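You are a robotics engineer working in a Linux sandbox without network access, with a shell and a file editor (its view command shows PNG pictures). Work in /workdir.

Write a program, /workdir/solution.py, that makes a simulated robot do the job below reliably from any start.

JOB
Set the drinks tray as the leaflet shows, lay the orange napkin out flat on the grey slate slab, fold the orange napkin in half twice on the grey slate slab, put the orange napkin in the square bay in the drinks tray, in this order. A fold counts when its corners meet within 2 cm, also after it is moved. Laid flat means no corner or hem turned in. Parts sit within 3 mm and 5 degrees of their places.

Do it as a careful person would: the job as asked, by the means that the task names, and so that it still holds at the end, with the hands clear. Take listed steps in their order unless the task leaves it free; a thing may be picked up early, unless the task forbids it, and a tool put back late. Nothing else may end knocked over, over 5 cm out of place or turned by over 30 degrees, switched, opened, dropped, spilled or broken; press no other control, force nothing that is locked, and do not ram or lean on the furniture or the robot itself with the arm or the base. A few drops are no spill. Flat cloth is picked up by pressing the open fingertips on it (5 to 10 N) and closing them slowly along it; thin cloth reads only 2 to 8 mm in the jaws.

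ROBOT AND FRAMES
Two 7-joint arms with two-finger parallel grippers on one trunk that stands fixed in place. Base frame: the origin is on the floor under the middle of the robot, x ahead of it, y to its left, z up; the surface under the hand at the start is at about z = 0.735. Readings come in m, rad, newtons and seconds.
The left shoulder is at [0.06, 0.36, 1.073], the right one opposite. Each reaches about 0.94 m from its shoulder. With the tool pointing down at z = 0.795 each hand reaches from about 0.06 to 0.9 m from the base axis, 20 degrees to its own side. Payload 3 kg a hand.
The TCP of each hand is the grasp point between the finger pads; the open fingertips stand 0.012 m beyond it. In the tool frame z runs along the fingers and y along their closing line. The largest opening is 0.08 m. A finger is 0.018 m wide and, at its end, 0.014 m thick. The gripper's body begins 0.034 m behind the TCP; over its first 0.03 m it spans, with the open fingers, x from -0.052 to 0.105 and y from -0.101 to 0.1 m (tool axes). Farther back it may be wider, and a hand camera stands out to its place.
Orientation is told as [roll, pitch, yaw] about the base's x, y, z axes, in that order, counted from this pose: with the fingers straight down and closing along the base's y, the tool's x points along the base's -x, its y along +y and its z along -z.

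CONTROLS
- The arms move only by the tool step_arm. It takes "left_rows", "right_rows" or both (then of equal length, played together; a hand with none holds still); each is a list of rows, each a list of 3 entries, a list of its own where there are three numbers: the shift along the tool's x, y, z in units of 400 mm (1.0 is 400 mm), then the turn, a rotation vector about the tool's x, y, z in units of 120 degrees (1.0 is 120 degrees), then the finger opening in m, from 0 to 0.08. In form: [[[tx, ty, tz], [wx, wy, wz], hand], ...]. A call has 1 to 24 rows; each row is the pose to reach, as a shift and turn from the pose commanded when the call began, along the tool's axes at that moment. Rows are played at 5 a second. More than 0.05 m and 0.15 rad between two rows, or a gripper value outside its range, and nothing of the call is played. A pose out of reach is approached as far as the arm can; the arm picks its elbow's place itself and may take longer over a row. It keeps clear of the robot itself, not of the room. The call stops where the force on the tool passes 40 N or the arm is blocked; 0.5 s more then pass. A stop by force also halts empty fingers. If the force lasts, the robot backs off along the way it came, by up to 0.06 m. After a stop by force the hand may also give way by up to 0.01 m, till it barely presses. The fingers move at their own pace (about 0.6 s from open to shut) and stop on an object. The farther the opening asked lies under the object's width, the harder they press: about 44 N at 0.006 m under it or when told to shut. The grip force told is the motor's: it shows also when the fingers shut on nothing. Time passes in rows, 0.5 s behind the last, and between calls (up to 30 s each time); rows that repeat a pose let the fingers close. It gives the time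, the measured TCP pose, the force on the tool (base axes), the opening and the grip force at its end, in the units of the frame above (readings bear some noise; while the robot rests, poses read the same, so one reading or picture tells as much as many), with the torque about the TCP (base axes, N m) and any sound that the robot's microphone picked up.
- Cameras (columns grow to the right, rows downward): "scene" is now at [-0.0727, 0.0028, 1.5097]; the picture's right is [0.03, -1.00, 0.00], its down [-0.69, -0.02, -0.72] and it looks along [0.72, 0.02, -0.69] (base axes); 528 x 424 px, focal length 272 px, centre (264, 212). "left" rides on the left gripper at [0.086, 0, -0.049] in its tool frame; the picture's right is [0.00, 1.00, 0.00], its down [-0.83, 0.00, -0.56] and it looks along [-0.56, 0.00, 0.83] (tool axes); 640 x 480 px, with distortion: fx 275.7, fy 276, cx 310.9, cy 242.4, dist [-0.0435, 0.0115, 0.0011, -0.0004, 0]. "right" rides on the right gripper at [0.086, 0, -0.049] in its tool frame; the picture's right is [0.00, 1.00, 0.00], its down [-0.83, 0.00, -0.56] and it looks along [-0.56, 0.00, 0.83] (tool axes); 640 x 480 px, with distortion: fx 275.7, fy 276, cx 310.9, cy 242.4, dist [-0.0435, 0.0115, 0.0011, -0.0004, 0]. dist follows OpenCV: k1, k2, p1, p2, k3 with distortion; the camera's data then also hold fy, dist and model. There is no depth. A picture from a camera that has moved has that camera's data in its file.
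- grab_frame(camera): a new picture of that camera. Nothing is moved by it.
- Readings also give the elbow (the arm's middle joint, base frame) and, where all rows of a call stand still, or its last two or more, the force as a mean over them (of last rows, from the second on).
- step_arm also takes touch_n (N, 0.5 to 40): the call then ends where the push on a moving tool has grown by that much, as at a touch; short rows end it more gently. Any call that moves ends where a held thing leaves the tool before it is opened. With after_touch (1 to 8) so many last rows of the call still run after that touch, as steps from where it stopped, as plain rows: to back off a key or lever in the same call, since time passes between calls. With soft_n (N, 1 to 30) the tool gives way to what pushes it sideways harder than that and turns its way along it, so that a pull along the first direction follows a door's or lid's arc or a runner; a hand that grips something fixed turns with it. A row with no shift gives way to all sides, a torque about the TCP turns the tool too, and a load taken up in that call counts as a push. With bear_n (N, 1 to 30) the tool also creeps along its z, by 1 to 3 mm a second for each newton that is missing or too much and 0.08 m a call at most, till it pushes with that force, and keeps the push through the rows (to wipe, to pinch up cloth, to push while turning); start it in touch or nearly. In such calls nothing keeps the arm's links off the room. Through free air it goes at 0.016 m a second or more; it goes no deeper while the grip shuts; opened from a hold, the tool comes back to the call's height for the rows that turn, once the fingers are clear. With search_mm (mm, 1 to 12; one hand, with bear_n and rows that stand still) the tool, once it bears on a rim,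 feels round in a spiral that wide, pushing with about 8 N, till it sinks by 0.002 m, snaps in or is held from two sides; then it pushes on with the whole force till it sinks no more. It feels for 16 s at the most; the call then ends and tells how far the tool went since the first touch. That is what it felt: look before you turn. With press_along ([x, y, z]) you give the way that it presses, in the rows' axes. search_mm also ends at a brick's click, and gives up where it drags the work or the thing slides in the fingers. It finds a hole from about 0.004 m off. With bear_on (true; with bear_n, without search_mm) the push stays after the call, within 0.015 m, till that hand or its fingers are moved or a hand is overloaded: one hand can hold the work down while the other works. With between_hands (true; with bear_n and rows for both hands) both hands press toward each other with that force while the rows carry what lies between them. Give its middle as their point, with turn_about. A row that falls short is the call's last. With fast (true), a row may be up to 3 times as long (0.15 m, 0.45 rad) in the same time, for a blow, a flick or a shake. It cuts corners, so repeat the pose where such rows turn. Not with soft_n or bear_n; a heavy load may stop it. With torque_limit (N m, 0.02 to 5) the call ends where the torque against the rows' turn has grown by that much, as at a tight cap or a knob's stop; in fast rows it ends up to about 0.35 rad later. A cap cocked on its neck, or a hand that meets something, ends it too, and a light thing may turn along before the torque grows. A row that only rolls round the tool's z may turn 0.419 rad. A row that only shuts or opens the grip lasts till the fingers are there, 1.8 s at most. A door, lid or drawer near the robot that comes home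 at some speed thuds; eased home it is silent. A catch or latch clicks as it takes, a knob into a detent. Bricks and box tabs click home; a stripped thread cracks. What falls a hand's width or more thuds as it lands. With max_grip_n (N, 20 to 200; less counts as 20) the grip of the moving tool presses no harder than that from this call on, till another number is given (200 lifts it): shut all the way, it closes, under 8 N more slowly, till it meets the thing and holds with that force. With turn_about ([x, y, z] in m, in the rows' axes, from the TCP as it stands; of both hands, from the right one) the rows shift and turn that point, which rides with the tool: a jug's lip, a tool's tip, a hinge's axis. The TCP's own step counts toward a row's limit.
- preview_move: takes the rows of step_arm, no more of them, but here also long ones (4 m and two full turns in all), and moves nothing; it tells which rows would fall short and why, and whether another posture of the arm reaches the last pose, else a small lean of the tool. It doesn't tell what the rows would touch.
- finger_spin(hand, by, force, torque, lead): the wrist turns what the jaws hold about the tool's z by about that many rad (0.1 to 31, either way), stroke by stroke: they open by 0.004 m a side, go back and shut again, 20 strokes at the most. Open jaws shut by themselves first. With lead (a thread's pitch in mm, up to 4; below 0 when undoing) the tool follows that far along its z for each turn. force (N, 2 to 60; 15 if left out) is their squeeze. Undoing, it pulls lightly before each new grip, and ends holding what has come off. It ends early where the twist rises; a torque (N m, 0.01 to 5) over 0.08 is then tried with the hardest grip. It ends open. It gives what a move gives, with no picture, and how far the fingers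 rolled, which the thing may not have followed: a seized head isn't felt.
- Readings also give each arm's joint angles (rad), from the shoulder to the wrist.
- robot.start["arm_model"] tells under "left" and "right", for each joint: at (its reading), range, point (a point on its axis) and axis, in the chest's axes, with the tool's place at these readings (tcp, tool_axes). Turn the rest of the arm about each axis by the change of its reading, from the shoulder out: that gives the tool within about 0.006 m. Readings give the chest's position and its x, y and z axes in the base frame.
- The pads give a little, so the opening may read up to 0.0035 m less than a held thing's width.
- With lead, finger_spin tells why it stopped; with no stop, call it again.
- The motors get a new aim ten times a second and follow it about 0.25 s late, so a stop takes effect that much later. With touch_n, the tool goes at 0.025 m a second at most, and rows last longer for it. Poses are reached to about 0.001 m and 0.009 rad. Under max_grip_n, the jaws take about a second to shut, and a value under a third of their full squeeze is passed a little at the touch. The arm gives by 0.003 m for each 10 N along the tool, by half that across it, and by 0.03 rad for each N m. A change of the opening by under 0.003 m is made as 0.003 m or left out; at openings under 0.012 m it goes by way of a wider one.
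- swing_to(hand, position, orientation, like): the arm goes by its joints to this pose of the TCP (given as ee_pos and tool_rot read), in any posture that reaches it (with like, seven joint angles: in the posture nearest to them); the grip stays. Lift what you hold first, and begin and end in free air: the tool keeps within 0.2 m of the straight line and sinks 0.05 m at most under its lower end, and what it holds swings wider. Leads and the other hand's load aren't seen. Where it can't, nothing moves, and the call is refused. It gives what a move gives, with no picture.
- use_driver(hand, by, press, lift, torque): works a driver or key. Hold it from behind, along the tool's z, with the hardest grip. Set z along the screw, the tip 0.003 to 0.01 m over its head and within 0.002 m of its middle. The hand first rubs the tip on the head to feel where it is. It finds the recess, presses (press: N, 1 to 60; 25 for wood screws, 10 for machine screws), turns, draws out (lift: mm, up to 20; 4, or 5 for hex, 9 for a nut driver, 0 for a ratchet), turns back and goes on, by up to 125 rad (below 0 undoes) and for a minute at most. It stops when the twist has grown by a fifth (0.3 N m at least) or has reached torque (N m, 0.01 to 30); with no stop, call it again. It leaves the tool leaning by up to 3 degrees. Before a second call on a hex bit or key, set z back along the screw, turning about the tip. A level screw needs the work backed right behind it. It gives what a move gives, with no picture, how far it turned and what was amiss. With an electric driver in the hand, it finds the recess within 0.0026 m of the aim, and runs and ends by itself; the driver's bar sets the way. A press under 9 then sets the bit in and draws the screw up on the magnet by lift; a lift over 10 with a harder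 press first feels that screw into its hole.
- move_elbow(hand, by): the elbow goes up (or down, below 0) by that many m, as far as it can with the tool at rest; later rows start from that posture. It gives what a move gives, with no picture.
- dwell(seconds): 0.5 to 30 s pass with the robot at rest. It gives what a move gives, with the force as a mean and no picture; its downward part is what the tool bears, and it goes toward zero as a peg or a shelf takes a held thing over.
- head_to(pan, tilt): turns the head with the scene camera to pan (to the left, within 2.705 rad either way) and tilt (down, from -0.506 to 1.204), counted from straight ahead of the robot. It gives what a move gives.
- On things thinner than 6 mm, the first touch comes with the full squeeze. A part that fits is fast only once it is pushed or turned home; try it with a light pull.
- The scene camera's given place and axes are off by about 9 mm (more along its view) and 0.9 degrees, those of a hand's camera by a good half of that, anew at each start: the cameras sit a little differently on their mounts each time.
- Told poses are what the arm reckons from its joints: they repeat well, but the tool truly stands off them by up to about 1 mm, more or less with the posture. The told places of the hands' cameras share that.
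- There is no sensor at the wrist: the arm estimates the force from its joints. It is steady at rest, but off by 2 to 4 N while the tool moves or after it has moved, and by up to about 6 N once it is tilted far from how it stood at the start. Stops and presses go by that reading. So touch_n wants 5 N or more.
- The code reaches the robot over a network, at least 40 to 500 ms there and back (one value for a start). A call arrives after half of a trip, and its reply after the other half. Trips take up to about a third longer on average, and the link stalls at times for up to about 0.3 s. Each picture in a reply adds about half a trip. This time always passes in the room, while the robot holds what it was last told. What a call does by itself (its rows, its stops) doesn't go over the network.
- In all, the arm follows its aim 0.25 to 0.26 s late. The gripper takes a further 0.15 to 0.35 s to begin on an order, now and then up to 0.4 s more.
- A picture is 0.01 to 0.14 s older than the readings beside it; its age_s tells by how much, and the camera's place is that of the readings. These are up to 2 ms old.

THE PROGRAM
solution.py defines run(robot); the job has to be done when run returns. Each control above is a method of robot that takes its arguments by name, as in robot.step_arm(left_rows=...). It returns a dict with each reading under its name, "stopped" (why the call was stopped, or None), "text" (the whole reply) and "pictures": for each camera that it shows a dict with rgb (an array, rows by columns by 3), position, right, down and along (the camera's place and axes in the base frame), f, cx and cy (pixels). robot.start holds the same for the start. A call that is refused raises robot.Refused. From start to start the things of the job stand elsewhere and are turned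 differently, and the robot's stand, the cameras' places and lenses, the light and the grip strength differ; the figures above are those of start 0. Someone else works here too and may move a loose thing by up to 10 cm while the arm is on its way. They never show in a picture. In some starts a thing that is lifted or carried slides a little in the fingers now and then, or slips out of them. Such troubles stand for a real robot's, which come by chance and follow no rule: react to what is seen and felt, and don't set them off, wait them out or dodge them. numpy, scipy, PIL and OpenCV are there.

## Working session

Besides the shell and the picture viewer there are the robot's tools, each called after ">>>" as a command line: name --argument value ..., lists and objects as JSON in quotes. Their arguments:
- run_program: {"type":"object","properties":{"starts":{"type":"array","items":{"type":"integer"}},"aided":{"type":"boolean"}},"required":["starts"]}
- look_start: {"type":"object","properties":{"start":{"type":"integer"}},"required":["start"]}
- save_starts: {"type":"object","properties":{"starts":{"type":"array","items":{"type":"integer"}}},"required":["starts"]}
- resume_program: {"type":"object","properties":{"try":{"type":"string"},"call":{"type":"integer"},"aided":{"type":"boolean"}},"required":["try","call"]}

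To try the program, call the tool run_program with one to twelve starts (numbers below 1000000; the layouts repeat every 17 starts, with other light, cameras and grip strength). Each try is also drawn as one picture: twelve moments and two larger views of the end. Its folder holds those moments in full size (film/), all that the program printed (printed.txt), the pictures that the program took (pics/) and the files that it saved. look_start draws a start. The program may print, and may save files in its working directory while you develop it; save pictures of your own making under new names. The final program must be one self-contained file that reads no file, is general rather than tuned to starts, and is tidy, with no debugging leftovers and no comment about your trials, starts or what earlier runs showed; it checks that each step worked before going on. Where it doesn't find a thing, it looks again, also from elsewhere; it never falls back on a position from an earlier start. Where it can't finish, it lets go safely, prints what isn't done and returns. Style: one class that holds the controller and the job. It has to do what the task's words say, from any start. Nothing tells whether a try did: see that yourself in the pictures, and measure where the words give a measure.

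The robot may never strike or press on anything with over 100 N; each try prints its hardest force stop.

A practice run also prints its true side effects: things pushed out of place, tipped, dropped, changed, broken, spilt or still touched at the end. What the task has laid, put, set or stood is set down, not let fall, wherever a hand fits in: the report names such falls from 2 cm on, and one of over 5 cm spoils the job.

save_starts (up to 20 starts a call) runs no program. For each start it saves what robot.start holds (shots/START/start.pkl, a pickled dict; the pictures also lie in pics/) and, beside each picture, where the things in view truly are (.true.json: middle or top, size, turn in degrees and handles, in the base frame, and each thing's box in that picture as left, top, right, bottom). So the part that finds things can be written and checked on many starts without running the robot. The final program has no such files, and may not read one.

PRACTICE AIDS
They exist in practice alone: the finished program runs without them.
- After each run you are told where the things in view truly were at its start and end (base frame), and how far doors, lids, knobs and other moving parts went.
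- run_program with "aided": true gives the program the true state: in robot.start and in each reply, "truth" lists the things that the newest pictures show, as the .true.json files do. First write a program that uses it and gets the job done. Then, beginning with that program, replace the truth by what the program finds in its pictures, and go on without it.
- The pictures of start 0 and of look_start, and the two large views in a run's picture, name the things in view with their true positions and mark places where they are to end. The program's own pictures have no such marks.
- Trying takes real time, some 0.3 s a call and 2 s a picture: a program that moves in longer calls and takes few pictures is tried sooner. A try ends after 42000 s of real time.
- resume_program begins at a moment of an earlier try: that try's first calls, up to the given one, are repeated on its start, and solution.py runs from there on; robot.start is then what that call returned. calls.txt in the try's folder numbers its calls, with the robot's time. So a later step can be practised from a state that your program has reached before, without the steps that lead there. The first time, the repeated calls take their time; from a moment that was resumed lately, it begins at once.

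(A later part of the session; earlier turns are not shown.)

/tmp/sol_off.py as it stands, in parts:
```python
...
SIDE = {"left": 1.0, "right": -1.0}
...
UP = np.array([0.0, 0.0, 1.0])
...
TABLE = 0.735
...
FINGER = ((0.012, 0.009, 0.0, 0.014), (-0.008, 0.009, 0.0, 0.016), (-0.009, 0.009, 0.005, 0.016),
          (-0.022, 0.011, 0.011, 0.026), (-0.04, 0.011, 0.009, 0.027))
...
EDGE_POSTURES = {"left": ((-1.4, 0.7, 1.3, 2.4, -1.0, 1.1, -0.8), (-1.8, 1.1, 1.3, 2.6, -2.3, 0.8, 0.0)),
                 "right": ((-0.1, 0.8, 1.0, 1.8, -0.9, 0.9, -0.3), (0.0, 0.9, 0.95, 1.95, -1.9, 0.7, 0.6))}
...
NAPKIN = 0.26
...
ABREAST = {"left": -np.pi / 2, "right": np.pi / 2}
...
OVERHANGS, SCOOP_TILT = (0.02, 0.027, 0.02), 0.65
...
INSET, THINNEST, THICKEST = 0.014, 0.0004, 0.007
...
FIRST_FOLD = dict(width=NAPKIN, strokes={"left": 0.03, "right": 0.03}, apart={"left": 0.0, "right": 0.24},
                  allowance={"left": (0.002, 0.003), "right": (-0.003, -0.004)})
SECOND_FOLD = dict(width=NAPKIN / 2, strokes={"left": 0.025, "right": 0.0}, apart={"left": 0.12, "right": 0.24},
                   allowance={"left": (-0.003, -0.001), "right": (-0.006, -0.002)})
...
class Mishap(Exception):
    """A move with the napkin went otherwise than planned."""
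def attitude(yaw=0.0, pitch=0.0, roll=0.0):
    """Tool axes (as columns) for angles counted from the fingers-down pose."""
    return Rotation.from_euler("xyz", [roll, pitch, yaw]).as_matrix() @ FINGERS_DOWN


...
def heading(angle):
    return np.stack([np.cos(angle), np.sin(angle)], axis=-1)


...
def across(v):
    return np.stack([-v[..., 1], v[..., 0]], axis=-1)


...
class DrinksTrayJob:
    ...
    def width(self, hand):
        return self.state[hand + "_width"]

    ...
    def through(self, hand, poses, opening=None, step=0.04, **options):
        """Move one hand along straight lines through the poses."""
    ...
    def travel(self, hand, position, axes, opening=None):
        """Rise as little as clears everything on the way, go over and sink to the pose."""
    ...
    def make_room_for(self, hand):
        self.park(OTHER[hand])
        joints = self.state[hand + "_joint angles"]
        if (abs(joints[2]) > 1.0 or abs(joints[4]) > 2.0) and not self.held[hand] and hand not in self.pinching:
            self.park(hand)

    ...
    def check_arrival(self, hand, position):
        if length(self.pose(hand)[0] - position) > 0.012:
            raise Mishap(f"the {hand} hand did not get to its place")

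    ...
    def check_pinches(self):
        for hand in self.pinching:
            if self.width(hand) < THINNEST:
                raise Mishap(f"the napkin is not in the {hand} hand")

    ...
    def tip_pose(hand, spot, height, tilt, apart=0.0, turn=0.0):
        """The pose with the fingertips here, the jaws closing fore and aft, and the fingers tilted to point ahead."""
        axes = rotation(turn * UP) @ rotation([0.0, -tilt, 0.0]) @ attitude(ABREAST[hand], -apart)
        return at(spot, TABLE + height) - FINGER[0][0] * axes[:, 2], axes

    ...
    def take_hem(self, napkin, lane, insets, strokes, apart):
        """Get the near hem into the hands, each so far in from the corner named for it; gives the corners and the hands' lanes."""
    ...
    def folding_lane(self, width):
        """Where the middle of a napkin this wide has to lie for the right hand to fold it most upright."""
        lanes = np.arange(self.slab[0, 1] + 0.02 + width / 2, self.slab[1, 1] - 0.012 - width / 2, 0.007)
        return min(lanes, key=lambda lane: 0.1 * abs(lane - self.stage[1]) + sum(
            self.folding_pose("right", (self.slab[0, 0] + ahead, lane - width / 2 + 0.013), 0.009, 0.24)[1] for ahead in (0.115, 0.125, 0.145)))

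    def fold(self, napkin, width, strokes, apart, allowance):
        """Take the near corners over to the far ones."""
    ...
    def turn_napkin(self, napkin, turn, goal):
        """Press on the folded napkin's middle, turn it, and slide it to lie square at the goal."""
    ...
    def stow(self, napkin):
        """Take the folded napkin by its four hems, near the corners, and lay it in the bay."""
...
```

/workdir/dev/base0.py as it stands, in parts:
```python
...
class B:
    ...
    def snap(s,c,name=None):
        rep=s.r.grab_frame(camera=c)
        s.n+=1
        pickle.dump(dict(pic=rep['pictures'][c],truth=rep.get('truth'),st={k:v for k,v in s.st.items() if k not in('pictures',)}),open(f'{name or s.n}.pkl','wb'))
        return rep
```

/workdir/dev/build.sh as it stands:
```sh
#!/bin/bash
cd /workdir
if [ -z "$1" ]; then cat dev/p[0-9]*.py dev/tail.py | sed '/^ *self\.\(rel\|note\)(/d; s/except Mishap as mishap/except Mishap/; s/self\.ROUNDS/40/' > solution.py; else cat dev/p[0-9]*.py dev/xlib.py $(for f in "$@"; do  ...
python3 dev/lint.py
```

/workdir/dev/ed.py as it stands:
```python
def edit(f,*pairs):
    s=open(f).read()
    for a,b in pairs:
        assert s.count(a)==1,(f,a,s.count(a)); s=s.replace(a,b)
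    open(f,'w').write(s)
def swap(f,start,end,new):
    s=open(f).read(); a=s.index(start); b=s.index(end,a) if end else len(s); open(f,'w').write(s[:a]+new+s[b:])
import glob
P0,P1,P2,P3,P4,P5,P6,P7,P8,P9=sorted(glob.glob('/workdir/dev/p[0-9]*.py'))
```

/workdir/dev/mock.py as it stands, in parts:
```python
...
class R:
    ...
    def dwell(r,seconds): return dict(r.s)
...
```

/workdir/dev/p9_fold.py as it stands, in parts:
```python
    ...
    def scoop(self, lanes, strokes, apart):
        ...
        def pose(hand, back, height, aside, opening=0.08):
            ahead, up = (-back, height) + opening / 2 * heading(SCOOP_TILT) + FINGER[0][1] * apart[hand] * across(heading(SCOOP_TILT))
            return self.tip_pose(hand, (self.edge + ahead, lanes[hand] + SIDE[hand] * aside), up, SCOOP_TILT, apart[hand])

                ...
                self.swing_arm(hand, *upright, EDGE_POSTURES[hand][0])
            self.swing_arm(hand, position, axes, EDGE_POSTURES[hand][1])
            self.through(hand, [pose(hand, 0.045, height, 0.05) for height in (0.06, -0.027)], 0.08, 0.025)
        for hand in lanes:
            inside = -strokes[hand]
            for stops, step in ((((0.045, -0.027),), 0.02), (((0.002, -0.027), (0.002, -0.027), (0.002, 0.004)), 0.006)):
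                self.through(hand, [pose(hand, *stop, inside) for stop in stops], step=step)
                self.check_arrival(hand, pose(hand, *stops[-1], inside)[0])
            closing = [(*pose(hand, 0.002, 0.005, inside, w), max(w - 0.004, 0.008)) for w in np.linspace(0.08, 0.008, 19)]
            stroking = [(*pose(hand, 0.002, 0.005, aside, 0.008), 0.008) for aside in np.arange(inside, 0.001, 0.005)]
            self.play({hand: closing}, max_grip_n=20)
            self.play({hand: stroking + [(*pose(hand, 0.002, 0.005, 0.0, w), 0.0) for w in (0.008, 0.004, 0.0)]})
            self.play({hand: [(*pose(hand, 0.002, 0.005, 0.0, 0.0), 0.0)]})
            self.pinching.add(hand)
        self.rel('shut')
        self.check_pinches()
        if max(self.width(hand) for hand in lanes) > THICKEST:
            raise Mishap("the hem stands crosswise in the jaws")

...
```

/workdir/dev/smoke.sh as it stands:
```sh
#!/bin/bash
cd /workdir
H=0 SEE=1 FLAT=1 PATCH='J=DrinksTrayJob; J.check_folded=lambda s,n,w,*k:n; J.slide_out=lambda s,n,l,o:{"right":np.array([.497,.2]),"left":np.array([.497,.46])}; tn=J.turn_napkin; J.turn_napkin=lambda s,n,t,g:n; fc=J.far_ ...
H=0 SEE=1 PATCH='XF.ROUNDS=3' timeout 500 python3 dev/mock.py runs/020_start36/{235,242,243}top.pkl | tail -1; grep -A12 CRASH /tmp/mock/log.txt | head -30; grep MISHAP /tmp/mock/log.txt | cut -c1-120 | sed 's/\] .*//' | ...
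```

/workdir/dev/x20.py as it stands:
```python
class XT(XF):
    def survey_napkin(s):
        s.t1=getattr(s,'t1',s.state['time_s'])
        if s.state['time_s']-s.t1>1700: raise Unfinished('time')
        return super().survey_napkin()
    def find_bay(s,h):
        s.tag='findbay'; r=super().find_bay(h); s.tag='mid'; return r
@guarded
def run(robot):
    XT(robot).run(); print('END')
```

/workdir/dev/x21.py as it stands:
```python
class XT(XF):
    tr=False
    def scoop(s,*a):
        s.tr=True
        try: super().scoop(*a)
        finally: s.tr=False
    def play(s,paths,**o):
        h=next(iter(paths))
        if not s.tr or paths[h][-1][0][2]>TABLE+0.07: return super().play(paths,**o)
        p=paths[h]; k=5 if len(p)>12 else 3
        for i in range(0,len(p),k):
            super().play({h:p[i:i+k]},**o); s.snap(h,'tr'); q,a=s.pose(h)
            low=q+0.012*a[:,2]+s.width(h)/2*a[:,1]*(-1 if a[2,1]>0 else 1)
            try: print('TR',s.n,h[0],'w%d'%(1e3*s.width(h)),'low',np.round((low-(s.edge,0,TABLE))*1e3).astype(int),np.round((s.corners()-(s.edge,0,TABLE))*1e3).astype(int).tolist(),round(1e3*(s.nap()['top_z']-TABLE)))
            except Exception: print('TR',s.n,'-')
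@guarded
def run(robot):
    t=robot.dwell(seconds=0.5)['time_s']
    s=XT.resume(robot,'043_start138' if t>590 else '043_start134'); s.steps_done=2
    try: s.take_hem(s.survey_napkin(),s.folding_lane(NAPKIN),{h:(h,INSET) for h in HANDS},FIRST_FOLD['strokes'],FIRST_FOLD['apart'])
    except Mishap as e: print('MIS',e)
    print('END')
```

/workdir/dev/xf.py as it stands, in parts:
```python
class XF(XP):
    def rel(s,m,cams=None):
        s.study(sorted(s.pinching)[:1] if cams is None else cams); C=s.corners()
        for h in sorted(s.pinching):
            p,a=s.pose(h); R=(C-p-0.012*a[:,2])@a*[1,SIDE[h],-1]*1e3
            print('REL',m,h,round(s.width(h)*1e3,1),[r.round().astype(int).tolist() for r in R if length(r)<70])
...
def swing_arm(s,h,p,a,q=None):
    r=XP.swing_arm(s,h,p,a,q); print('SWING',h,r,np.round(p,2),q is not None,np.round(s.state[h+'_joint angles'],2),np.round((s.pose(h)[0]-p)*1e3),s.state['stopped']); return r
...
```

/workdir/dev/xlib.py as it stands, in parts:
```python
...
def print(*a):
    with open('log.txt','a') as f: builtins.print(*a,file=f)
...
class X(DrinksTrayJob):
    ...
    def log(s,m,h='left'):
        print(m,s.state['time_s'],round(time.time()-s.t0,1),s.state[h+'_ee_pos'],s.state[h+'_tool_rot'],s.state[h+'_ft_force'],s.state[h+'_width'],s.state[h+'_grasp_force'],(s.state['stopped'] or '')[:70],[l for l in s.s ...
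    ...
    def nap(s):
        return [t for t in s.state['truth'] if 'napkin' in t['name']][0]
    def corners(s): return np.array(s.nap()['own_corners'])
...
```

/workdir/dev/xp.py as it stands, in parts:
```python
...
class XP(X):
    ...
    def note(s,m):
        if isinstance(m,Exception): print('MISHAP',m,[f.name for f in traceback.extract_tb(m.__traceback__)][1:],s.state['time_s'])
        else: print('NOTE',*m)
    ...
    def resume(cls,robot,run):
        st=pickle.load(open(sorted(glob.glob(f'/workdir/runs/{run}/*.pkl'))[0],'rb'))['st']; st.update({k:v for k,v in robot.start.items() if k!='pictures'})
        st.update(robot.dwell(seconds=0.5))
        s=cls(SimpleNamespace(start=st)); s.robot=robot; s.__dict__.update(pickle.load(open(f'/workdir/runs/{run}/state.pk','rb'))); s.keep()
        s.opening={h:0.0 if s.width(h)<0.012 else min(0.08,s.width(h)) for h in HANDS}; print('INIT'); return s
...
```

```bash
cd /workdir; ls runs | tr '\n' ' '; echo; ls runs/043_start138 | head -20; for d in runs/038_* runs/041_* runs/039_* runs/040_* runs/042_*; do [ -d $d ] && { rm -rf $d/pics $d/film; find $d -name '*.pkl' -delete; }; done; for d in runs/043_*; do rm -rf $d/pics; done; du -sh runs; find runs -type f | wc -l
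python3 - <<'E'
exec(open('/workdir/dev/ed.py').read())
swap(P9,"""            closing = [(*pose(hand, 0.002, 0.005, inside, w)""","""        self.rel('shut')""",
"""            closing = [(*pose(hand, 0.002, 0.005, inside, w), max(w - 0.004, 0.0)) for w in np.linspace(0.08, 0.0, 21)]
            self.play({hand: closing}, max_grip_n=20)
            self.play({hand: closing[-1:]})
            self.pinching.add(hand)
        self.check_pinches()
        for hand in [hand for hand in lanes if strokes[hand]]:
            stroking = [(*pose(hand, 0.002, 0.005, aside, 0.008), 0.008) for aside in np.arange(-strokes[hand], 0.001, 0.005)]
            self.play({hand: stroking[:1]})
            self.play({hand: stroking + [(*pose(hand, 0.002, 0.005, 0.0, w), 0.0) for w in (0.008, 0.004, 0.0)]})
            self.play({hand: [(*pose(hand, 0.002, 0.005, 0.0, 0.0), 0.0)]})
""")
E
sed -n '/def scoop/,/def take_hem/p' dev/p9_fold.py; dev/build.sh xp.py xf.py x21.py
```

```text
002_start1 003_start0 004_start0 005_start0 005_start1 005_start3 005_start4 006_start0 006_start1 006_start10 006_start12 006_start13 006_start19 006_start24 006_start28 006_start3 006_start5 006_start6 006_start9 007_start0 007_start1 007_start9 008_start12 008_start14 008_start2 008_start5 008_start7 008_start9 009_start0 009_start11 009_start3 009_start8 010_start0 010_start10 010_start13 010_start6 011_start0 011_start12 011_start13 012_start0 012_start1 012_start10 012_start12 012_start9 013_start1 014_start1 015_start1 016_start1 017_start0 017_start1 017_start12 017_start3 017_start6 018_start0 018_start1 018_start12 018_start3 018_start6 019_start0 019_start1 019_start12 019_start3 019_start6 020_start15 020_start17 020_start20 020_start22 020_start23 020_start29 020_start36 020_start42 021_start0 022_start3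 023_start3 024_start3 025_start3 026_start3 027_start3 028_start3 029_start3 030_start3 031_start3 032_start3 033_start3 034_start3 035_start51 035_start52 035_start53 035_start57 035_start58 035_start60 035_start63 035_start64 036_start3 037_start65 037_start66 037_start67 037_start68 037_start70 037_start74 037_start80 037_start81 038_start82 038_start83 038_start84 038_start85 038_start86 038_start87 038_start88 038_start89 038_start90 038_start91 038_start92 038_start93 039_start100 039_start101 039_start102 039_start103 039_start104 039_start105 039_start94 039_start95 039_start96 039_start97 039_start98 039_start99 040_start106 040_start107 040_start108 040_start109 040_start110 040_start111 040_start112 040_start113 040_start114 040_start115 040_start116 040_start117 041_start118 041_start119 041_start120 041_start121 041_start122 041_start123 041_start124 041_start125 041_start126 041_start127 041_start128 041_start129 043_start130 043_start131 043_start132 043_start133 043_start134 043_start135 043_start136 043_start137 043_start138 043_start139 043_start140 043_start141 044_start138 
001sv.pkl
002sv.pkl
003sv.pkl
004sv.pkl
005sv.pkl
006sv.pkl
007sv.pkl
008sv.pkl
009sv.pkl
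010sv.pkl
011sv.pkl
012sv.pkl
013sv.pkl
014sv.pkl
015sv.pkl
016tdecanter.pkl
017tdecanter.pkl
018tdecanter.pkl
019pdecanter.pkl
020pdecanter.pkl
1.8G	runs
2609
    def scoop(self, lanes, strokes, apart):
        """Raise a finger of each hand under the overhanging hem, stroke that out to the side and close on it, which takes all layers."""
        def pose(hand, back, height, aside, opening=0.08):
            ahead, up = (-back, height) + opening / 2 * heading(SCOOP_TILT) + FINGER[0][1] * apart[hand] * across(heading(SCOOP_TILT))
            return self.tip_pose(hand, (self.edge + ahead, lanes[hand] + SIDE[hand] * aside), up, SCOOP_TILT, apart[hand])

        self.make_room_for(next(iter(lanes)))
        for hand in lanes:
            position, axes = pose(hand, 0.05, 0.13, 0.05)
            upright = position + 0.06 * UP, attitude(ABREAST[hand])
            if not self.swing_arm(hand, *upright, EDGE_POSTURES[hand][0]):
                self.travel(hand, *upright)
                self.swing_arm(hand, *upright, EDGE_POSTURES[hand][0])
            self.swing_arm(hand, position, axes, EDGE_POSTURES[hand][1])
            self.through(hand, [pose(hand, 0.045, height, 0.05) for height in (0.06, -0.027)], 0.08, 0.025)
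        for hand in lanes:
            inside = -strokes[hand]
            for stops, step in ((((0.045, -0.027),), 0.02), (((0.002, -0.027), (0.002, -0.027), (0.002, 0.004)), 0.006)):
                self.through(hand, [pose(hand, *stop, inside) for stop in stops], step=step)
                self.check_arrival(hand, pose(hand, *stops[-1], inside)[0])
            closing = [(*pose(hand, 0.002, 0.005, inside, w), max(w - 0.004, 0.0)) for w in np.linspace(0.08, 0.0, 21)]
            self.play({hand: closing}, max_grip_n=20)
            self.play({hand: closing[-1:]})
            self.pinching.add(hand)
        self.check_pinches()
        for hand in [hand for hand in lanes if strokes[hand]]:
            stroking = [(*pose(hand, 0.002, 0.005, aside, 0.008), 0.008) for aside in np.arange(-strokes[hand], 0.001, 0.005)]
            self.play({hand: stroking[:1]})
            self.play({hand: stroking + [(*pose(hand, 0.002, 0.005, 0.0, w), 0.0) for w in (0.008, 0.004, 0.0)]})
            self.play({hand: [(*pose(hand, 0.002, 0.005, 0.0, 0.0), 0.0)]})
        self.rel('shut')
        self.check_pinches()
        if max(self.width(hand) for hand in lanes) > THICKEST:
            raise Mishap("the hem stands crosswise in the jaws")

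    def take_hem(self, napkin, lane, insets, strokes, apart):
UNUSED {'run'}
```

```bash
cd /workdir; grep -n "DO fold\|REL shut\|MISHAP\|^C \|DO stow" runs/043_start140/log.txt | cut -c1-220 | tail -32; grep -h "REL shut" runs/04[13]_*/log.txt | cut -c1-150 | awk 'NR<=130' | grep -c .
```

```text
321:DO fold 147 1393.0
326:C 148 [[492, 421, 3], [502, 171, -13], [749, 165, 1], [739, 426, 16]] top 17 open 0.95 gaps [247 247 251 262 349 363]
333:REL shut left 2.3 [[18, 1, 14]]
334:REL shut right 1.9 [[9, 0, 16]]
346:C 153 [[681, 429, 3], [678, 171, 14], [677, 165, 1], [687, 424, 10]] top 23 open 0.49 gaps [ 10  14 253 258 259 264]
352:C 154 [[559, 382, 4], [816, 362, 15], [822, 361, 1], [565, 386, 11]] top 23 open 0.49 gaps [ 10  15 252 258 258 264]
356:C 155 [[559, 289, 4], [816, 289, 14], [822, 288, 1], [565, 293, 11]] top 23 open 0.5 gaps [ 10  14 251 257 257 263]
357:DO fold 155 1552.9
362:C 156 [[486, 289, -7], [744, 306, 15], [751, 306, 1], [489, 297, -6]] top 23 open 0.5 gaps [  9  16 256 259 262 266]
369:REL shut left 2.7 [[30, -3, 25], [32, -4, 18]]
370:REL shut right 0.0 []
371:MISHAP the napkin is not in the right hand ['scoop', 'check_pinches'] 1613.1
376:C 158 [[489, 314, -10], [745, 303, 15], [752, 302, 1], [491, 320, -4]] top 23 open 0.5 gaps [  9  16 255 257 262 264]
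381:C 159 [[560, 292, 4], [820, 290, 14], [827, 290, 1], [565, 297, 9]] top 14 open 0.51 gaps [  9  15 255 260 262 267]
386:C 160 [[490, 290, -19], [741, 298, 14], [748, 297, 1], [492, 295, -18]] top 14 open 0.49 gaps [  5  15 251 253 257 259]
393:REL shut left 2.7 [[19, 7, 26], [35, -21, 4]]
394:REL shut right 0.0 []
395:MISHAP the napkin is not in the right hand ['scoop', 'check_pinches'] 1723.2
400:C 162 [[497, 312, -23], [732, 306, 11], [748, 292, 1], [494, 324, -14]] top 14 open 0.48 gaps [ 15  23 238 240 253 256]
405:C 163 [[567, 297, 1], [825, 295, 11], [840, 279, 1], [576, 308, 9]] top 12 open 0.51 gaps [ 16  24 249 258 266 274]
406:MISHAP the hands do not get hold of the napkin's hem ['f', 'fold', 'take_hem'] 1771.1
476:DO fold 184 2181.1
481:C 185 [[742, 426, 16], [502, 429, -15], [506, 167, -20], [745, 171, 13]] top 16 open 0.94 gaps [241 242 255 262 352 356]
488:REL shut left 1.9 [[15, 0, 17]]
489:REL shut right 1.9 [[13, 0, 1]]
501:C 190 [[682, 431, 14], [673, 432, 14], [664, 172, 18], [675, 172, 10]] top 18 open 0.51 gaps [  9  14 259 260 260 260]
507:C 191 [[557, 377, 14], [556, 368, 14], [815, 361, 18], [815, 372, 11]] top 18 open 0.51 gaps [  9  13 258 259 259 259]
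511:C 192 [[560, 292, 14], [560, 283, 14], [817, 285, 18], [818, 296, 10]] top 18 open 0.5 gaps [  9  14 257 257 258 258]
512:DO fold 192 2341.4
517:C 193 [[487, 292, 12], [488, 280, 14], [749, 295, 18], [749, 306, 11]] top 18 open 0.51 gaps [ 12  13 261 262 262 262]
524:REL shut left 2.3 [[23, -1, 23], [12, 8, 21]]
525:REL shut right 1.9 []
130
```

```bash
cd /workdir; cat dev/t_take.py; cat dev/t_s1.py
```

```text
import re,glob,sys,numpy as np
np.set_printoptions(precision=1,suppress=True,linewidth=200)
R={}
for f in sorted(sum([glob.glob(f'/workdir/runs/{p}*/log.txt') for p in sys.argv[1:]],[])):
    L=open(f).read().split('\n')
    for i,l in enumerate(L):
        if l.startswith(' take True'):
            fits=[x for x in L[i-4:i] if x.startswith('   fit')][-3:]
            if len(fits)<3 or 'None' in ''.join(fits): continue
            kind=fits[0].split()[2]; yaw=float(re.findall(r'\[([^\]]*)\]',l)[1].split(',')[2])
            E=np.array([np.array(re.findall(r'\[([^\]]*)\]',x)[-1].split(),float)[:2] for x in fits]); q=[float(re.search(r'q (\S+)',x)[1]) for x in fits]
            M=np.array([[np.cos(yaw),np.sin(yaw)],[-np.sin(yaw),np.cos(yaw)]])
            k=next((k for k in range(i+1,len(L)) if L[k].startswith(' put')),i)
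            seg=L[i+1:k]; se=sum(x.startswith('  !') and 'stopped' not in x and 'reach' not in x and 'row' not in x for x in seg); sl=sum(x.startswith('SLID') for x in seg)
            R.setdefault(kind,[]).append((f.split('/')[-2],E@M.T,q,se,sl,L[k][:32]))
for kind,r in R.items():
    E=np.array([x[1] for x in r]); print(kind,len(r),'mean',E.mean(0).tolist() and E.mean(0).ravel(),'sd',E.std(0).ravel(),'max',np.abs(E).max(0).ravel(),'searches',sum(x[3]>0 for x in r),'slid',sum(x[4]>0 for x in r))
    for x in r:
        if x[3]>0 or np.abs(x[1]).max()>2.8: print('   ',x[0],x[1].ravel(),x[2],x[3],x[4],x[5])
# fold-1 scoop: overhang before -> grip -> final gap, with the pinch readings of the last spread
import sys,json,glob,re,numpy as np
for r in sorted(sum((glob.glob(f'/workdir/runs/{a}*') for a in sys.argv[1:]),[])):
    try: L=open(r+'/log.txt').read().split('\n')
    except OSError: continue
    C=lambda l:np.array(json.loads(l[l.index('[['):l.index(']]')+2]))
    for i,l in enumerate(L):
        if l.startswith('REL shut left') and L[i-1].startswith('SHOT') and 'open' in L[i-1] and float(L[i-1].split()[5])>.7:
            b=next(x for x in L[i-2::-1] if x.startswith('SHOT') and ' top ' in x[:16]); c=C(b); near=sorted(np.argsort(c[:,0])[:2],key=lambda k:-c[k,1]); far=sorted(np.argsort(c[:,0])[2:],key=lambda k:-c[k,1])
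            e=next((x for x in L[i:] if x.startswith('SHOT') and ' top ' in x[:16] and 'open' in x),None)
            pin=[re.search(r'\] ([\d.]+) [\d.]+ ',x[x.rindex('] [')+3:])[1] for x in L[:i] if x.startswith('pinch')][-2:]
            out=[]
            for h in (0,1):
                t=L[i+h].split(None,4); g=json.loads(t[4]); n=near[h]
                out.append(f"x{c[n,0]-510:3d} z{c[n,2]:3d} len{c[far[h],0]-510:4d} w{t[3]:>4} {str(g[0] if g else ''):14s}->{str((C(e)[n]-C(e)[far[h]]).tolist()) if e else '':15s}")
            print(r[-3:],b.split()[1].rjust(3),' | '.join(out),[round(float(p)*1e3,1) for p in pin[::-1]])
```

```bash
cd /workdir; cat > dev/t_f2.py <<'E'
import sys,glob,json,numpy as np
for r in sorted(sum((glob.glob(f'/workdir/runs/{a}*') for a in sys.argv[1:]),[])):
    try: L=open(r+'/log.txt').read().split('\n')
    except OSError: continue
    for i,l in enumerate(L):
        if l.startswith('REL shut left') and L[i+1].startswith('REL shut right'):
            b=next((x for x in L[i::-1] if x.startswith('C ')),None)
            if not b: continue
            o=float(b.split('open')[1].split()[0])
            if o>.7: continue
            e=next((x for x in L[i:] if x.startswith('C ')),'gaps')
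            c=np.array(json.loads(b[b.index('[['):b.index(']]')+2])); n=c[np.argsort(c[:,0])[:2]]-[510,0,0]; n[:,1]-=n[0,1]
            print(r[-12:],n.tolist(),b.split('gaps')[1][:10],l[14:],'R',L[i+1].split()[3],'->',e.split('gaps')[1])
E
python3 dev/t_f2.py 038 039 040 041 043 | cut -c1-170
```

```text
/038_start83 [[-20, 0, -7], [-18, -2, 0]]  [  8   9  2.4 [[1, 0, 20], [3, -1, 20]] R 2.4 ->  [ 3  7  9  9 13 15]
/038_start85 [[-19, 0, -4], [-13, -9, -2]]  [  4  11  2.2 [[-8, 0, 18], [4, -1, 22]] R 2.2 ->  [ 2  7  8  9 14 15]
/038_start86 [[-21, 0, 5], [-20, 1, 6]]  [  2   8  2.4 [[23, 5, 22], [23, -1, 22]] R 2.4 ->  [239 253 254 255 349 359]
/038_start86 [[-28, 0, -2], [-22, 5, 0]]  [  8  21  2.0 [[-24, 8, 28], [-13, 8, 26]] R 2.4 ->  [ 8 12 17 17 20 27]
/038_start87 [[-21, 0, -12], [-20, 6, -13]]  [  6  10  2.7 [[-5, -1, 29], [-1, 0, 28]] R 2.3 ->  [ 5  7  8  8  8 11]
/038_start89 [[-21, 0, 1], [-19, -4, 11]]  [ 10  11  2.5 [[-18, 2, 17], [4, 0, 22]] R 2.2 ->  [ 5 13 15 15 18 20]
/038_start90 [[-21, 0, -2], [-18, 3, -13]]  [  2  12  2.3 [[-1, 0, 25], [2, 0, 23]] R 2.3 ->  [ 3  6  9  9 12 14]
/038_start91 [[-25, 0, -3], [-21, 6, -4]]  [  7  13  2.6 [[-14, 1, 28], [-3, 0, 25]] R 2.4 ->  [ 4  6  7 22 22 26]
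/038_start92 [[-21, 0, 2], [-20, -6, 8]]  [  4   9  2.2 [[-3, 0, 24], [3, -1, 25]] R 2.2 ->  [ 5  5 10 13 15 17]
041_start118 [[-17, 0, -9], [-13, 0, -2]]  [  8   8  2.2 [[15, 1, 14], [12, 0, 19]] R 2.2 ->  [ 2  7  9  9 11 13]
041_start118 [[-21, 0, 12], [-19, 9, 0]]  [ 11  15  2.5 [[7, 0, 20], [12, 0, 16]] R 2.2 ->  [4 4 5 5 6 6]
041_start119 [[-20, 0, -5], [-19, 9, -6]]  [  8   9  2.3 [[1, 0, 20], [13, 0, 17]] R 2.1 ->  [ 4  5  8  8  9 10]
041_start119 [[-20, 0, -5], [-17, -4, 10]]  [  5  16  2.3 [[13, 0, 17], [15, 0, 19]] R 2.1 ->  [ 5  7  9  9 12 16]
041_start120 [[-20, 0, 5], [-19, -3, 3]]  [  4  11  2.3 [[11, 0, 20], [9, -1, 18]] R 2.2 ->  [ 1  3  4 11 11 14]
041_start120 [[-21, 0, -3], [-17, 5, -11]]  [ 10  11  2.3 [[5, 0, 19], [11, -1, 19]] R 2.2 ->  [ 3  8  9 10 11 13]
041_start123 [[-21, 0, 14], [-18, 3, -12]]  [  7  26  2.4 [[21, 2, 22], [19, -7, 18]] R 2.4 ->  [ 6 14 17 17 18 19]
041_start124 [[-20, 0, -5], [-19, 6, -9]]  [  7  15  2.3 [[4, 1, 24], [11, 0, 22]] R 2.1 ->  [ 7  7 11 12 16 17]
041_start124 [[-25, 0, 13], [-20, 22, -8]]  [ 14  31  2.3 [[13, 0, 21], [2, 0, 24]] R 2.1 ->  [ 4  9 11 12 14 15]
041_start126 [[-19, 0, -7], [-18, 3, -8]]  [  3   9  2.3 [[11, 1, 20], [15, 1, 19]] R 2.3 ->  [ 3  7  8  8  8 10]
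041_start126 [[-15, 0, -9], [-14, -26, 9]]  [ 14  32  2.2 [[25, 6, 12], [13, 13, 12]] R 2.2 ->  [10 15 19 25 30 32]
041_start126 [[-20, 0, 16], [-15, 8, -15]]  [ 21  32  2.4 [[20, 1, 20], [21, 0, 18]] R 2.2 -> 
041_start127 [[-19, 0, -2], [-19, 0, -5]]  [  3   9  2.4 [[12, 0, 18], [13, -1, 18]] R 2.4 ->  [ 2  8  8  8  9 10]
041_start127 [[-22, 0, 12], [-19, 4, -10]]  [  7  23  2.4 [[10, 1, 21], [9, 0, 18]] R 2.4 ->  [ 4  5  6  6 10 11]
041_start128 [[-16, 0, 9], [-11, 3, -1]]  [ 12  22  3.1 [[18, 0, 17], [19, -2, 10]] R 2.1 ->  [ 9 11 19 20 28 36]
041_start128 [[-18, 0, -5], [-14, -1, 8]]  [ 14  17  2.6 [[14, -1, 17], [15, 0, 15]] R 2.3 ->  [ 5  8 10 11 11 16]
041_start129 [[-18, 0, -8], [-12, 0, -3]]  [  6   8  2.6 [[15, 0, 13], [15, 0, 17]] R 2.3 ->  [ 5  5 13 13 16 17]
043_start130 [[-19, 0, -12], [-17, -8, -9]]  [  7   9  2.4 [[3, 1, 18], [11, 0, 20]] R 2.1 ->  [ 6  6  9 10 13 14]
043_start131 [[-16, 0, 10], [-16, 0, 0]]  [ 10  13  2.6 [[14, 0, 17], [12, -1, 15]] R 2.4 ->  [ 4  6  7 12 15 17]
043_start132 [[-20, 0, -14], [-18, 7, -12]]  [  8  11  2.4 [[5, 0, 26], [14, 0, 18]] R 2.4 ->  [ 5  7  9 12 16 16]
043_start134 [[-20, 0, 4], [-12, -4, 5]]  [  7   9  2.3 [[14, 0, 19], [11, 0, 14]] R 2.3 ->  [4 5 7 8 9 9]
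043_start135 [[-21, 0, -2], [-21, -2, 11]]  [  9  13  2.4 [[14, 0, 18], [12, 0, 17]] R 2.0 ->  [5 6 6 8 9 9]
043_start136 [[-22, 0, 4], [-20, 6, -4]]  [ 10  10  2.3 [[9, 0, 21], [16, -1, 19]] R 2.3 ->  [ 5  7  7  8  9 12]
043_start138 [[-18, 0, 10], [-13, -7, 15]]  [ 10  10  2.5 [[17, 0, 16], [21, 0, 22]] R 2.3 ->  [ 4  7 10 11 12 12]
043_start139 [[-19, 0, 3], [-18, 0, 1]]  [  2  13  2.9 [[13, 1, 19], [16, -1, 16]] R 2.2 ->  [ 4  4  7 14 16 17]
043_start140 [[-24, 0, -7], [-21, 8, -6]]  [  9  16  2.7 [[30, -3, 25], [32, -4, 18]] R 0.0 ->  [  9  16 255 257 262 264]
043_start140 [[-20, 0, -19], [-18, 5, -18]]  [  5  15  2.7 [[19, 7, 26], [35, -21, 4]] R 0.0 ->  [ 15  23 238 240 253 256]
043_start140 [[-23, 0, 12], [-22, -12, 14]]  [ 12  13  2.3 [[23, -1, 23], [12, 8, 21]] R 1.9 -> 
043_start141 [[-20, 0, -10], [-19, 4, -10]]  [  4   4  2.3 [[17, -1, 19], [14, 0, 22]] R 2.3 ->  [2 4 4 4 7 7]
```

```bash
cd /workdir; python3 - <<'E'
exec(open('/workdir/dev/ed.py').read())
swap(P9,"    def scoop(","    def take_hem(",'''    def scoop(self, lanes, strokes, apart):
        """Raise a finger of each hand under the overhanging hem and close on it, which takes all layers.

        Then each hand in turn strokes the hem out to its corner while the other one holds it.
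        """
        crowded = np.ptp(list(lanes.values())) < 0.15

        def pose(hand, back, height, aside, opening=0.08):
            lean = apart[hand] + 10 * crowded * max(-aside, 0.0)
            ahead, up = (-back, height) + opening / 2 * heading(SCOOP_TILT) + FINGER[0][1] * lean * across(heading(SCOOP_TILT))
            return self.tip_pose(hand, (self.edge + ahead, lanes[hand] + SIDE[hand] * aside), up, SCOOP_TILT, lean)

        def close(hand, asides, openings):
            path = [(*pose(hand, 0.002, 0.005, aside, w), max(w - 0.004, min(openings))) for aside, w in np.broadcast(asides, openings)]
            self.play({hand: path}, max_grip_n=20)
            if not min(openings):
                self.play({hand: path[-1:]})
                self.pinching.add(hand)
                self.check_pinches()

        self.make_room_for(next(iter(lanes)))
        for hand in lanes:
            position, axes = pose(hand, 0.05, 0.13, 0.05)
            upright = position + 0.06 * UP, attitude(ABREAST[hand])
            if not self.swing_arm(hand, *upright, EDGE_POSTURES[hand][0]):
                self.travel(hand, *upright)
                self.swing_arm(hand, *upright, EDGE_POSTURES[hand][0])
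            self.swing_arm(hand, position, axes, EDGE_POSTURES[hand][1])
            self.through(hand, [pose(hand, 0.045, height, 0.05) for height in (0.06, -0.027)], 0.08, 0.025)
        for hand in reversed(lanes):
            for stops, step in ((((0.045, -0.027),), 0.02), (((0.002, -0.027), (0.002, -0.027), (0.002, 0.004)), 0.006)):
                self.through(hand, [pose(hand, *stop, -strokes[hand]) for stop in stops], step=step)
                self.check_arrival(hand, pose(hand, *stops[-1], -strokes[hand])[0])
            close(hand, -strokes[hand], np.linspace(0.08, 0.008 if self.pinching else 0.0, 20))
        for hand in [hand for hand in lanes if strokes[hand]]:
            if hand in self.pinching:
                close(hand, -strokes[hand], [0.008])
            close(hand, np.arange(-strokes[hand], 0.001, 0.005), [0.008])
            close(hand, 0.0, [0.004, 0.0])
        self.rel('shut')
        if max(self.width(hand) for hand in lanes) > THICKEST:
            raise Mishap("the hem stands crosswise in the jaws")

''')
E
cat > dev/x21.py <<'E'
class XT(XF):
    tr=False
    def scoop(s,*a):
        s.tr=True
        try: super().scoop(*a)
        finally: s.tr=False
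    def play(s,paths,**o):
        h=next(iter(paths)); r=super().play(paths,**o)
        if s.tr and paths[h][-1][0][2]<TABLE+0.07:
            s.snap(h,'tr'); q,a=s.pose(h)
            low=q+0.012*a[:,2]+s.width(h)/2*a[:,1]*(-1 if a[2,1]>0 else 1)
            try: print('TR',s.n,h[0],'w%.1f'%(1e3*s.width(h)),'low',np.round((low-(s.edge,0,TABLE))*1e3).astype(int),np.round((s.corners()-(s.edge,0,TABLE))*1e3).astype(int).tolist(),round(1e3*(s.nap()['top_z']-TABLE)))
            except Exception: print('TR',s.n,'-')
        return r
@guarded
def run(robot):
    t=robot.dwell(seconds=0.5)['time_s']
    s=XT.resume(robot,'043_start140' if t>1400 else '043_start138' if t>590 else '043_start134'); s.steps_done=2
    try:
        napkin=s.survey_napkin()
        if t<1400:
            napkin = s.fold(napkin, **FIRST_FOLD)
            napkin = s.turn_napkin(napkin, np.pi / 2, np.array([s.slab[0, 0] + 0.15, s.folding_lane(NAPKIN / 2)]))
        napkin = s.fold(napkin, **SECOND_FOLD)
        s.stow(napkin)
    except Mishap as e: s.note(e)
    print('END')
E
dev/build.sh xp.py xf.py x20.py; dev/smoke.sh 2>/dev/null | head -5 | cut -c1-200;  dev/build.sh xp.py xf.py x21.py; grep -n grab_frame runs/043_start140/calls.txt | sed -n '153,157p'; grep "SHOT 15[45] " runs/043_start140/log.txt | cut -c1-100
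```

```text
ok 78 calls 280 s
ok 288 calls 775 s
      5 MISHAP the hands do not get hold of the napkin's hem ['f', 'fold', 'take_hem'
     15 MISHAP the napkin's hem does not lie along the table's edge ['slide_out'
UNUSED {'run'}
603:603 1510.5 s grab_frame
611:611 1533.8 s grab_frame
618:618 1553.2 s grab_frame
625:625 1570.4 s grab_frame
642:642 1613.3 s grab_frame
SHOT 154 top 1533.6 open 0.49 top 0.758 [[559, 382, 4], [816, 362, 15], [822, 361, 1], [565, 386, 11
SHOT 155 top 1552.9 open 0.5 top 0.758 [[559, 289, 4], [816, 289, 14], [822, 288, 1], [565, 293, 11]
```

>>> resume_program --try "043_start138" --call 298 --aided true

```text
start 138: the program ran to its end; ended at 970 s after 175 calls; force stops 0; side effects: none; picture: runs/045_start138/film.png
truly, at the start (base frame, m): walnut drinks tray middle [0.768, -0.121, 0.746], turned 89.0 degrees; walnut wine decanter middle [0.834, -0.383, 0.799], turned -37.0 degrees; amber glass stopper middle [0.655, -0.351, 0.753], turned 99.0 degrees; green liqueur glass middle [0.524, -0.009, 0.762], turned -158.0 degrees; green liqueur glass middle [0.607, -0.051, 0.762], turned -98.0 degrees; green liqueur glass middle [0.612, -0.175, 0.762], turned 101.0 degrees; green liqueur glass middle [0.569, 0.068, 0.762], turned -89.0 degrees; green liqueur glass middle [0.612, -0.257, 0.762], turned -163.0 degrees; green liqueur glass middle [0.525, -0.321, 0.762], turned -138.0 degrees; yellow olive pot middle [0.654, -0.425, 0.759], turned -81.0 degrees; yellow pot lid middle [0.567, -0.409, 0.75], turned -79.0 degrees; orange napkin middle [0.711, 0.222, 0.752], its own corners [[0.747, 0.256, 0.736], [0.753, 0.17, 0.764], [0.749, 0.187, 0.766], [0.68, 0.33, 0.736]], 30% lying open; grey slate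 slab top [0.72, 0.263, 0.735], turned 0.0 degrees; square bay in the drinks tray top [0.766, -0.216, 0.743], turned 89.0 degrees; wooden stopper ring middle [0.738, -0.392, 0.743], turned -90.0 degrees; green roof middle [0.645, 0.547, 0.759], turned -90.0 degrees
truly, at the end (base frame, m): walnut drinks tray middle [0.768, -0.121, 0.746], turned 89.0 degrees; walnut wine decanter middle [0.723, -0.086, 0.807], turned -13.0 degrees; amber glass stopper middle [0.723, -0.085, 0.875], turned 88.0 degrees; green liqueur glass middle [0.835, -0.017, 0.77], turned -172.0 degrees; green liqueur glass middle [0.771, 0.041, 0.77], turned -90.0 degrees; green liqueur glass middle [0.707, -0.015, 0.77], turned 90.0 degrees; green liqueur glass middle [0.835, 0.04, 0.77], turned -74.0 degrees; green liqueur glass middle [0.707, 0.043, 0.77], turned 114.0 degrees; green liqueur glass middle [0.771, -0.015, 0.77], turned -116.0 degrees; yellow olive pot middle [0.818, -0.086, 0.767], turned -63.0 degrees; yellow pot lid middle [0.819, -0.086, 0.799], turned -56.0 degrees; orange napkin middle [0.76, -0.219, 0.748], its own corners [[0.687, -0.254, 0.744], [0.688, -0.274, 0.747], [0.686, -0.272, 0.75], [0.694, -0.276, 0.751]], 26% lying open; grey slate slab top [0.72, 0.263, 0.735], turned 0.0 degrees; square bay in the drinks tray top [0.766, -0.216, 0.743], turned 89.0 degrees; wooden stopper ring middle [0.738, -0.392, 0.743], turned -90.0 degrees; leaflet middle [1.035, -0.1, 0.868], turned -87.0 degrees
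```

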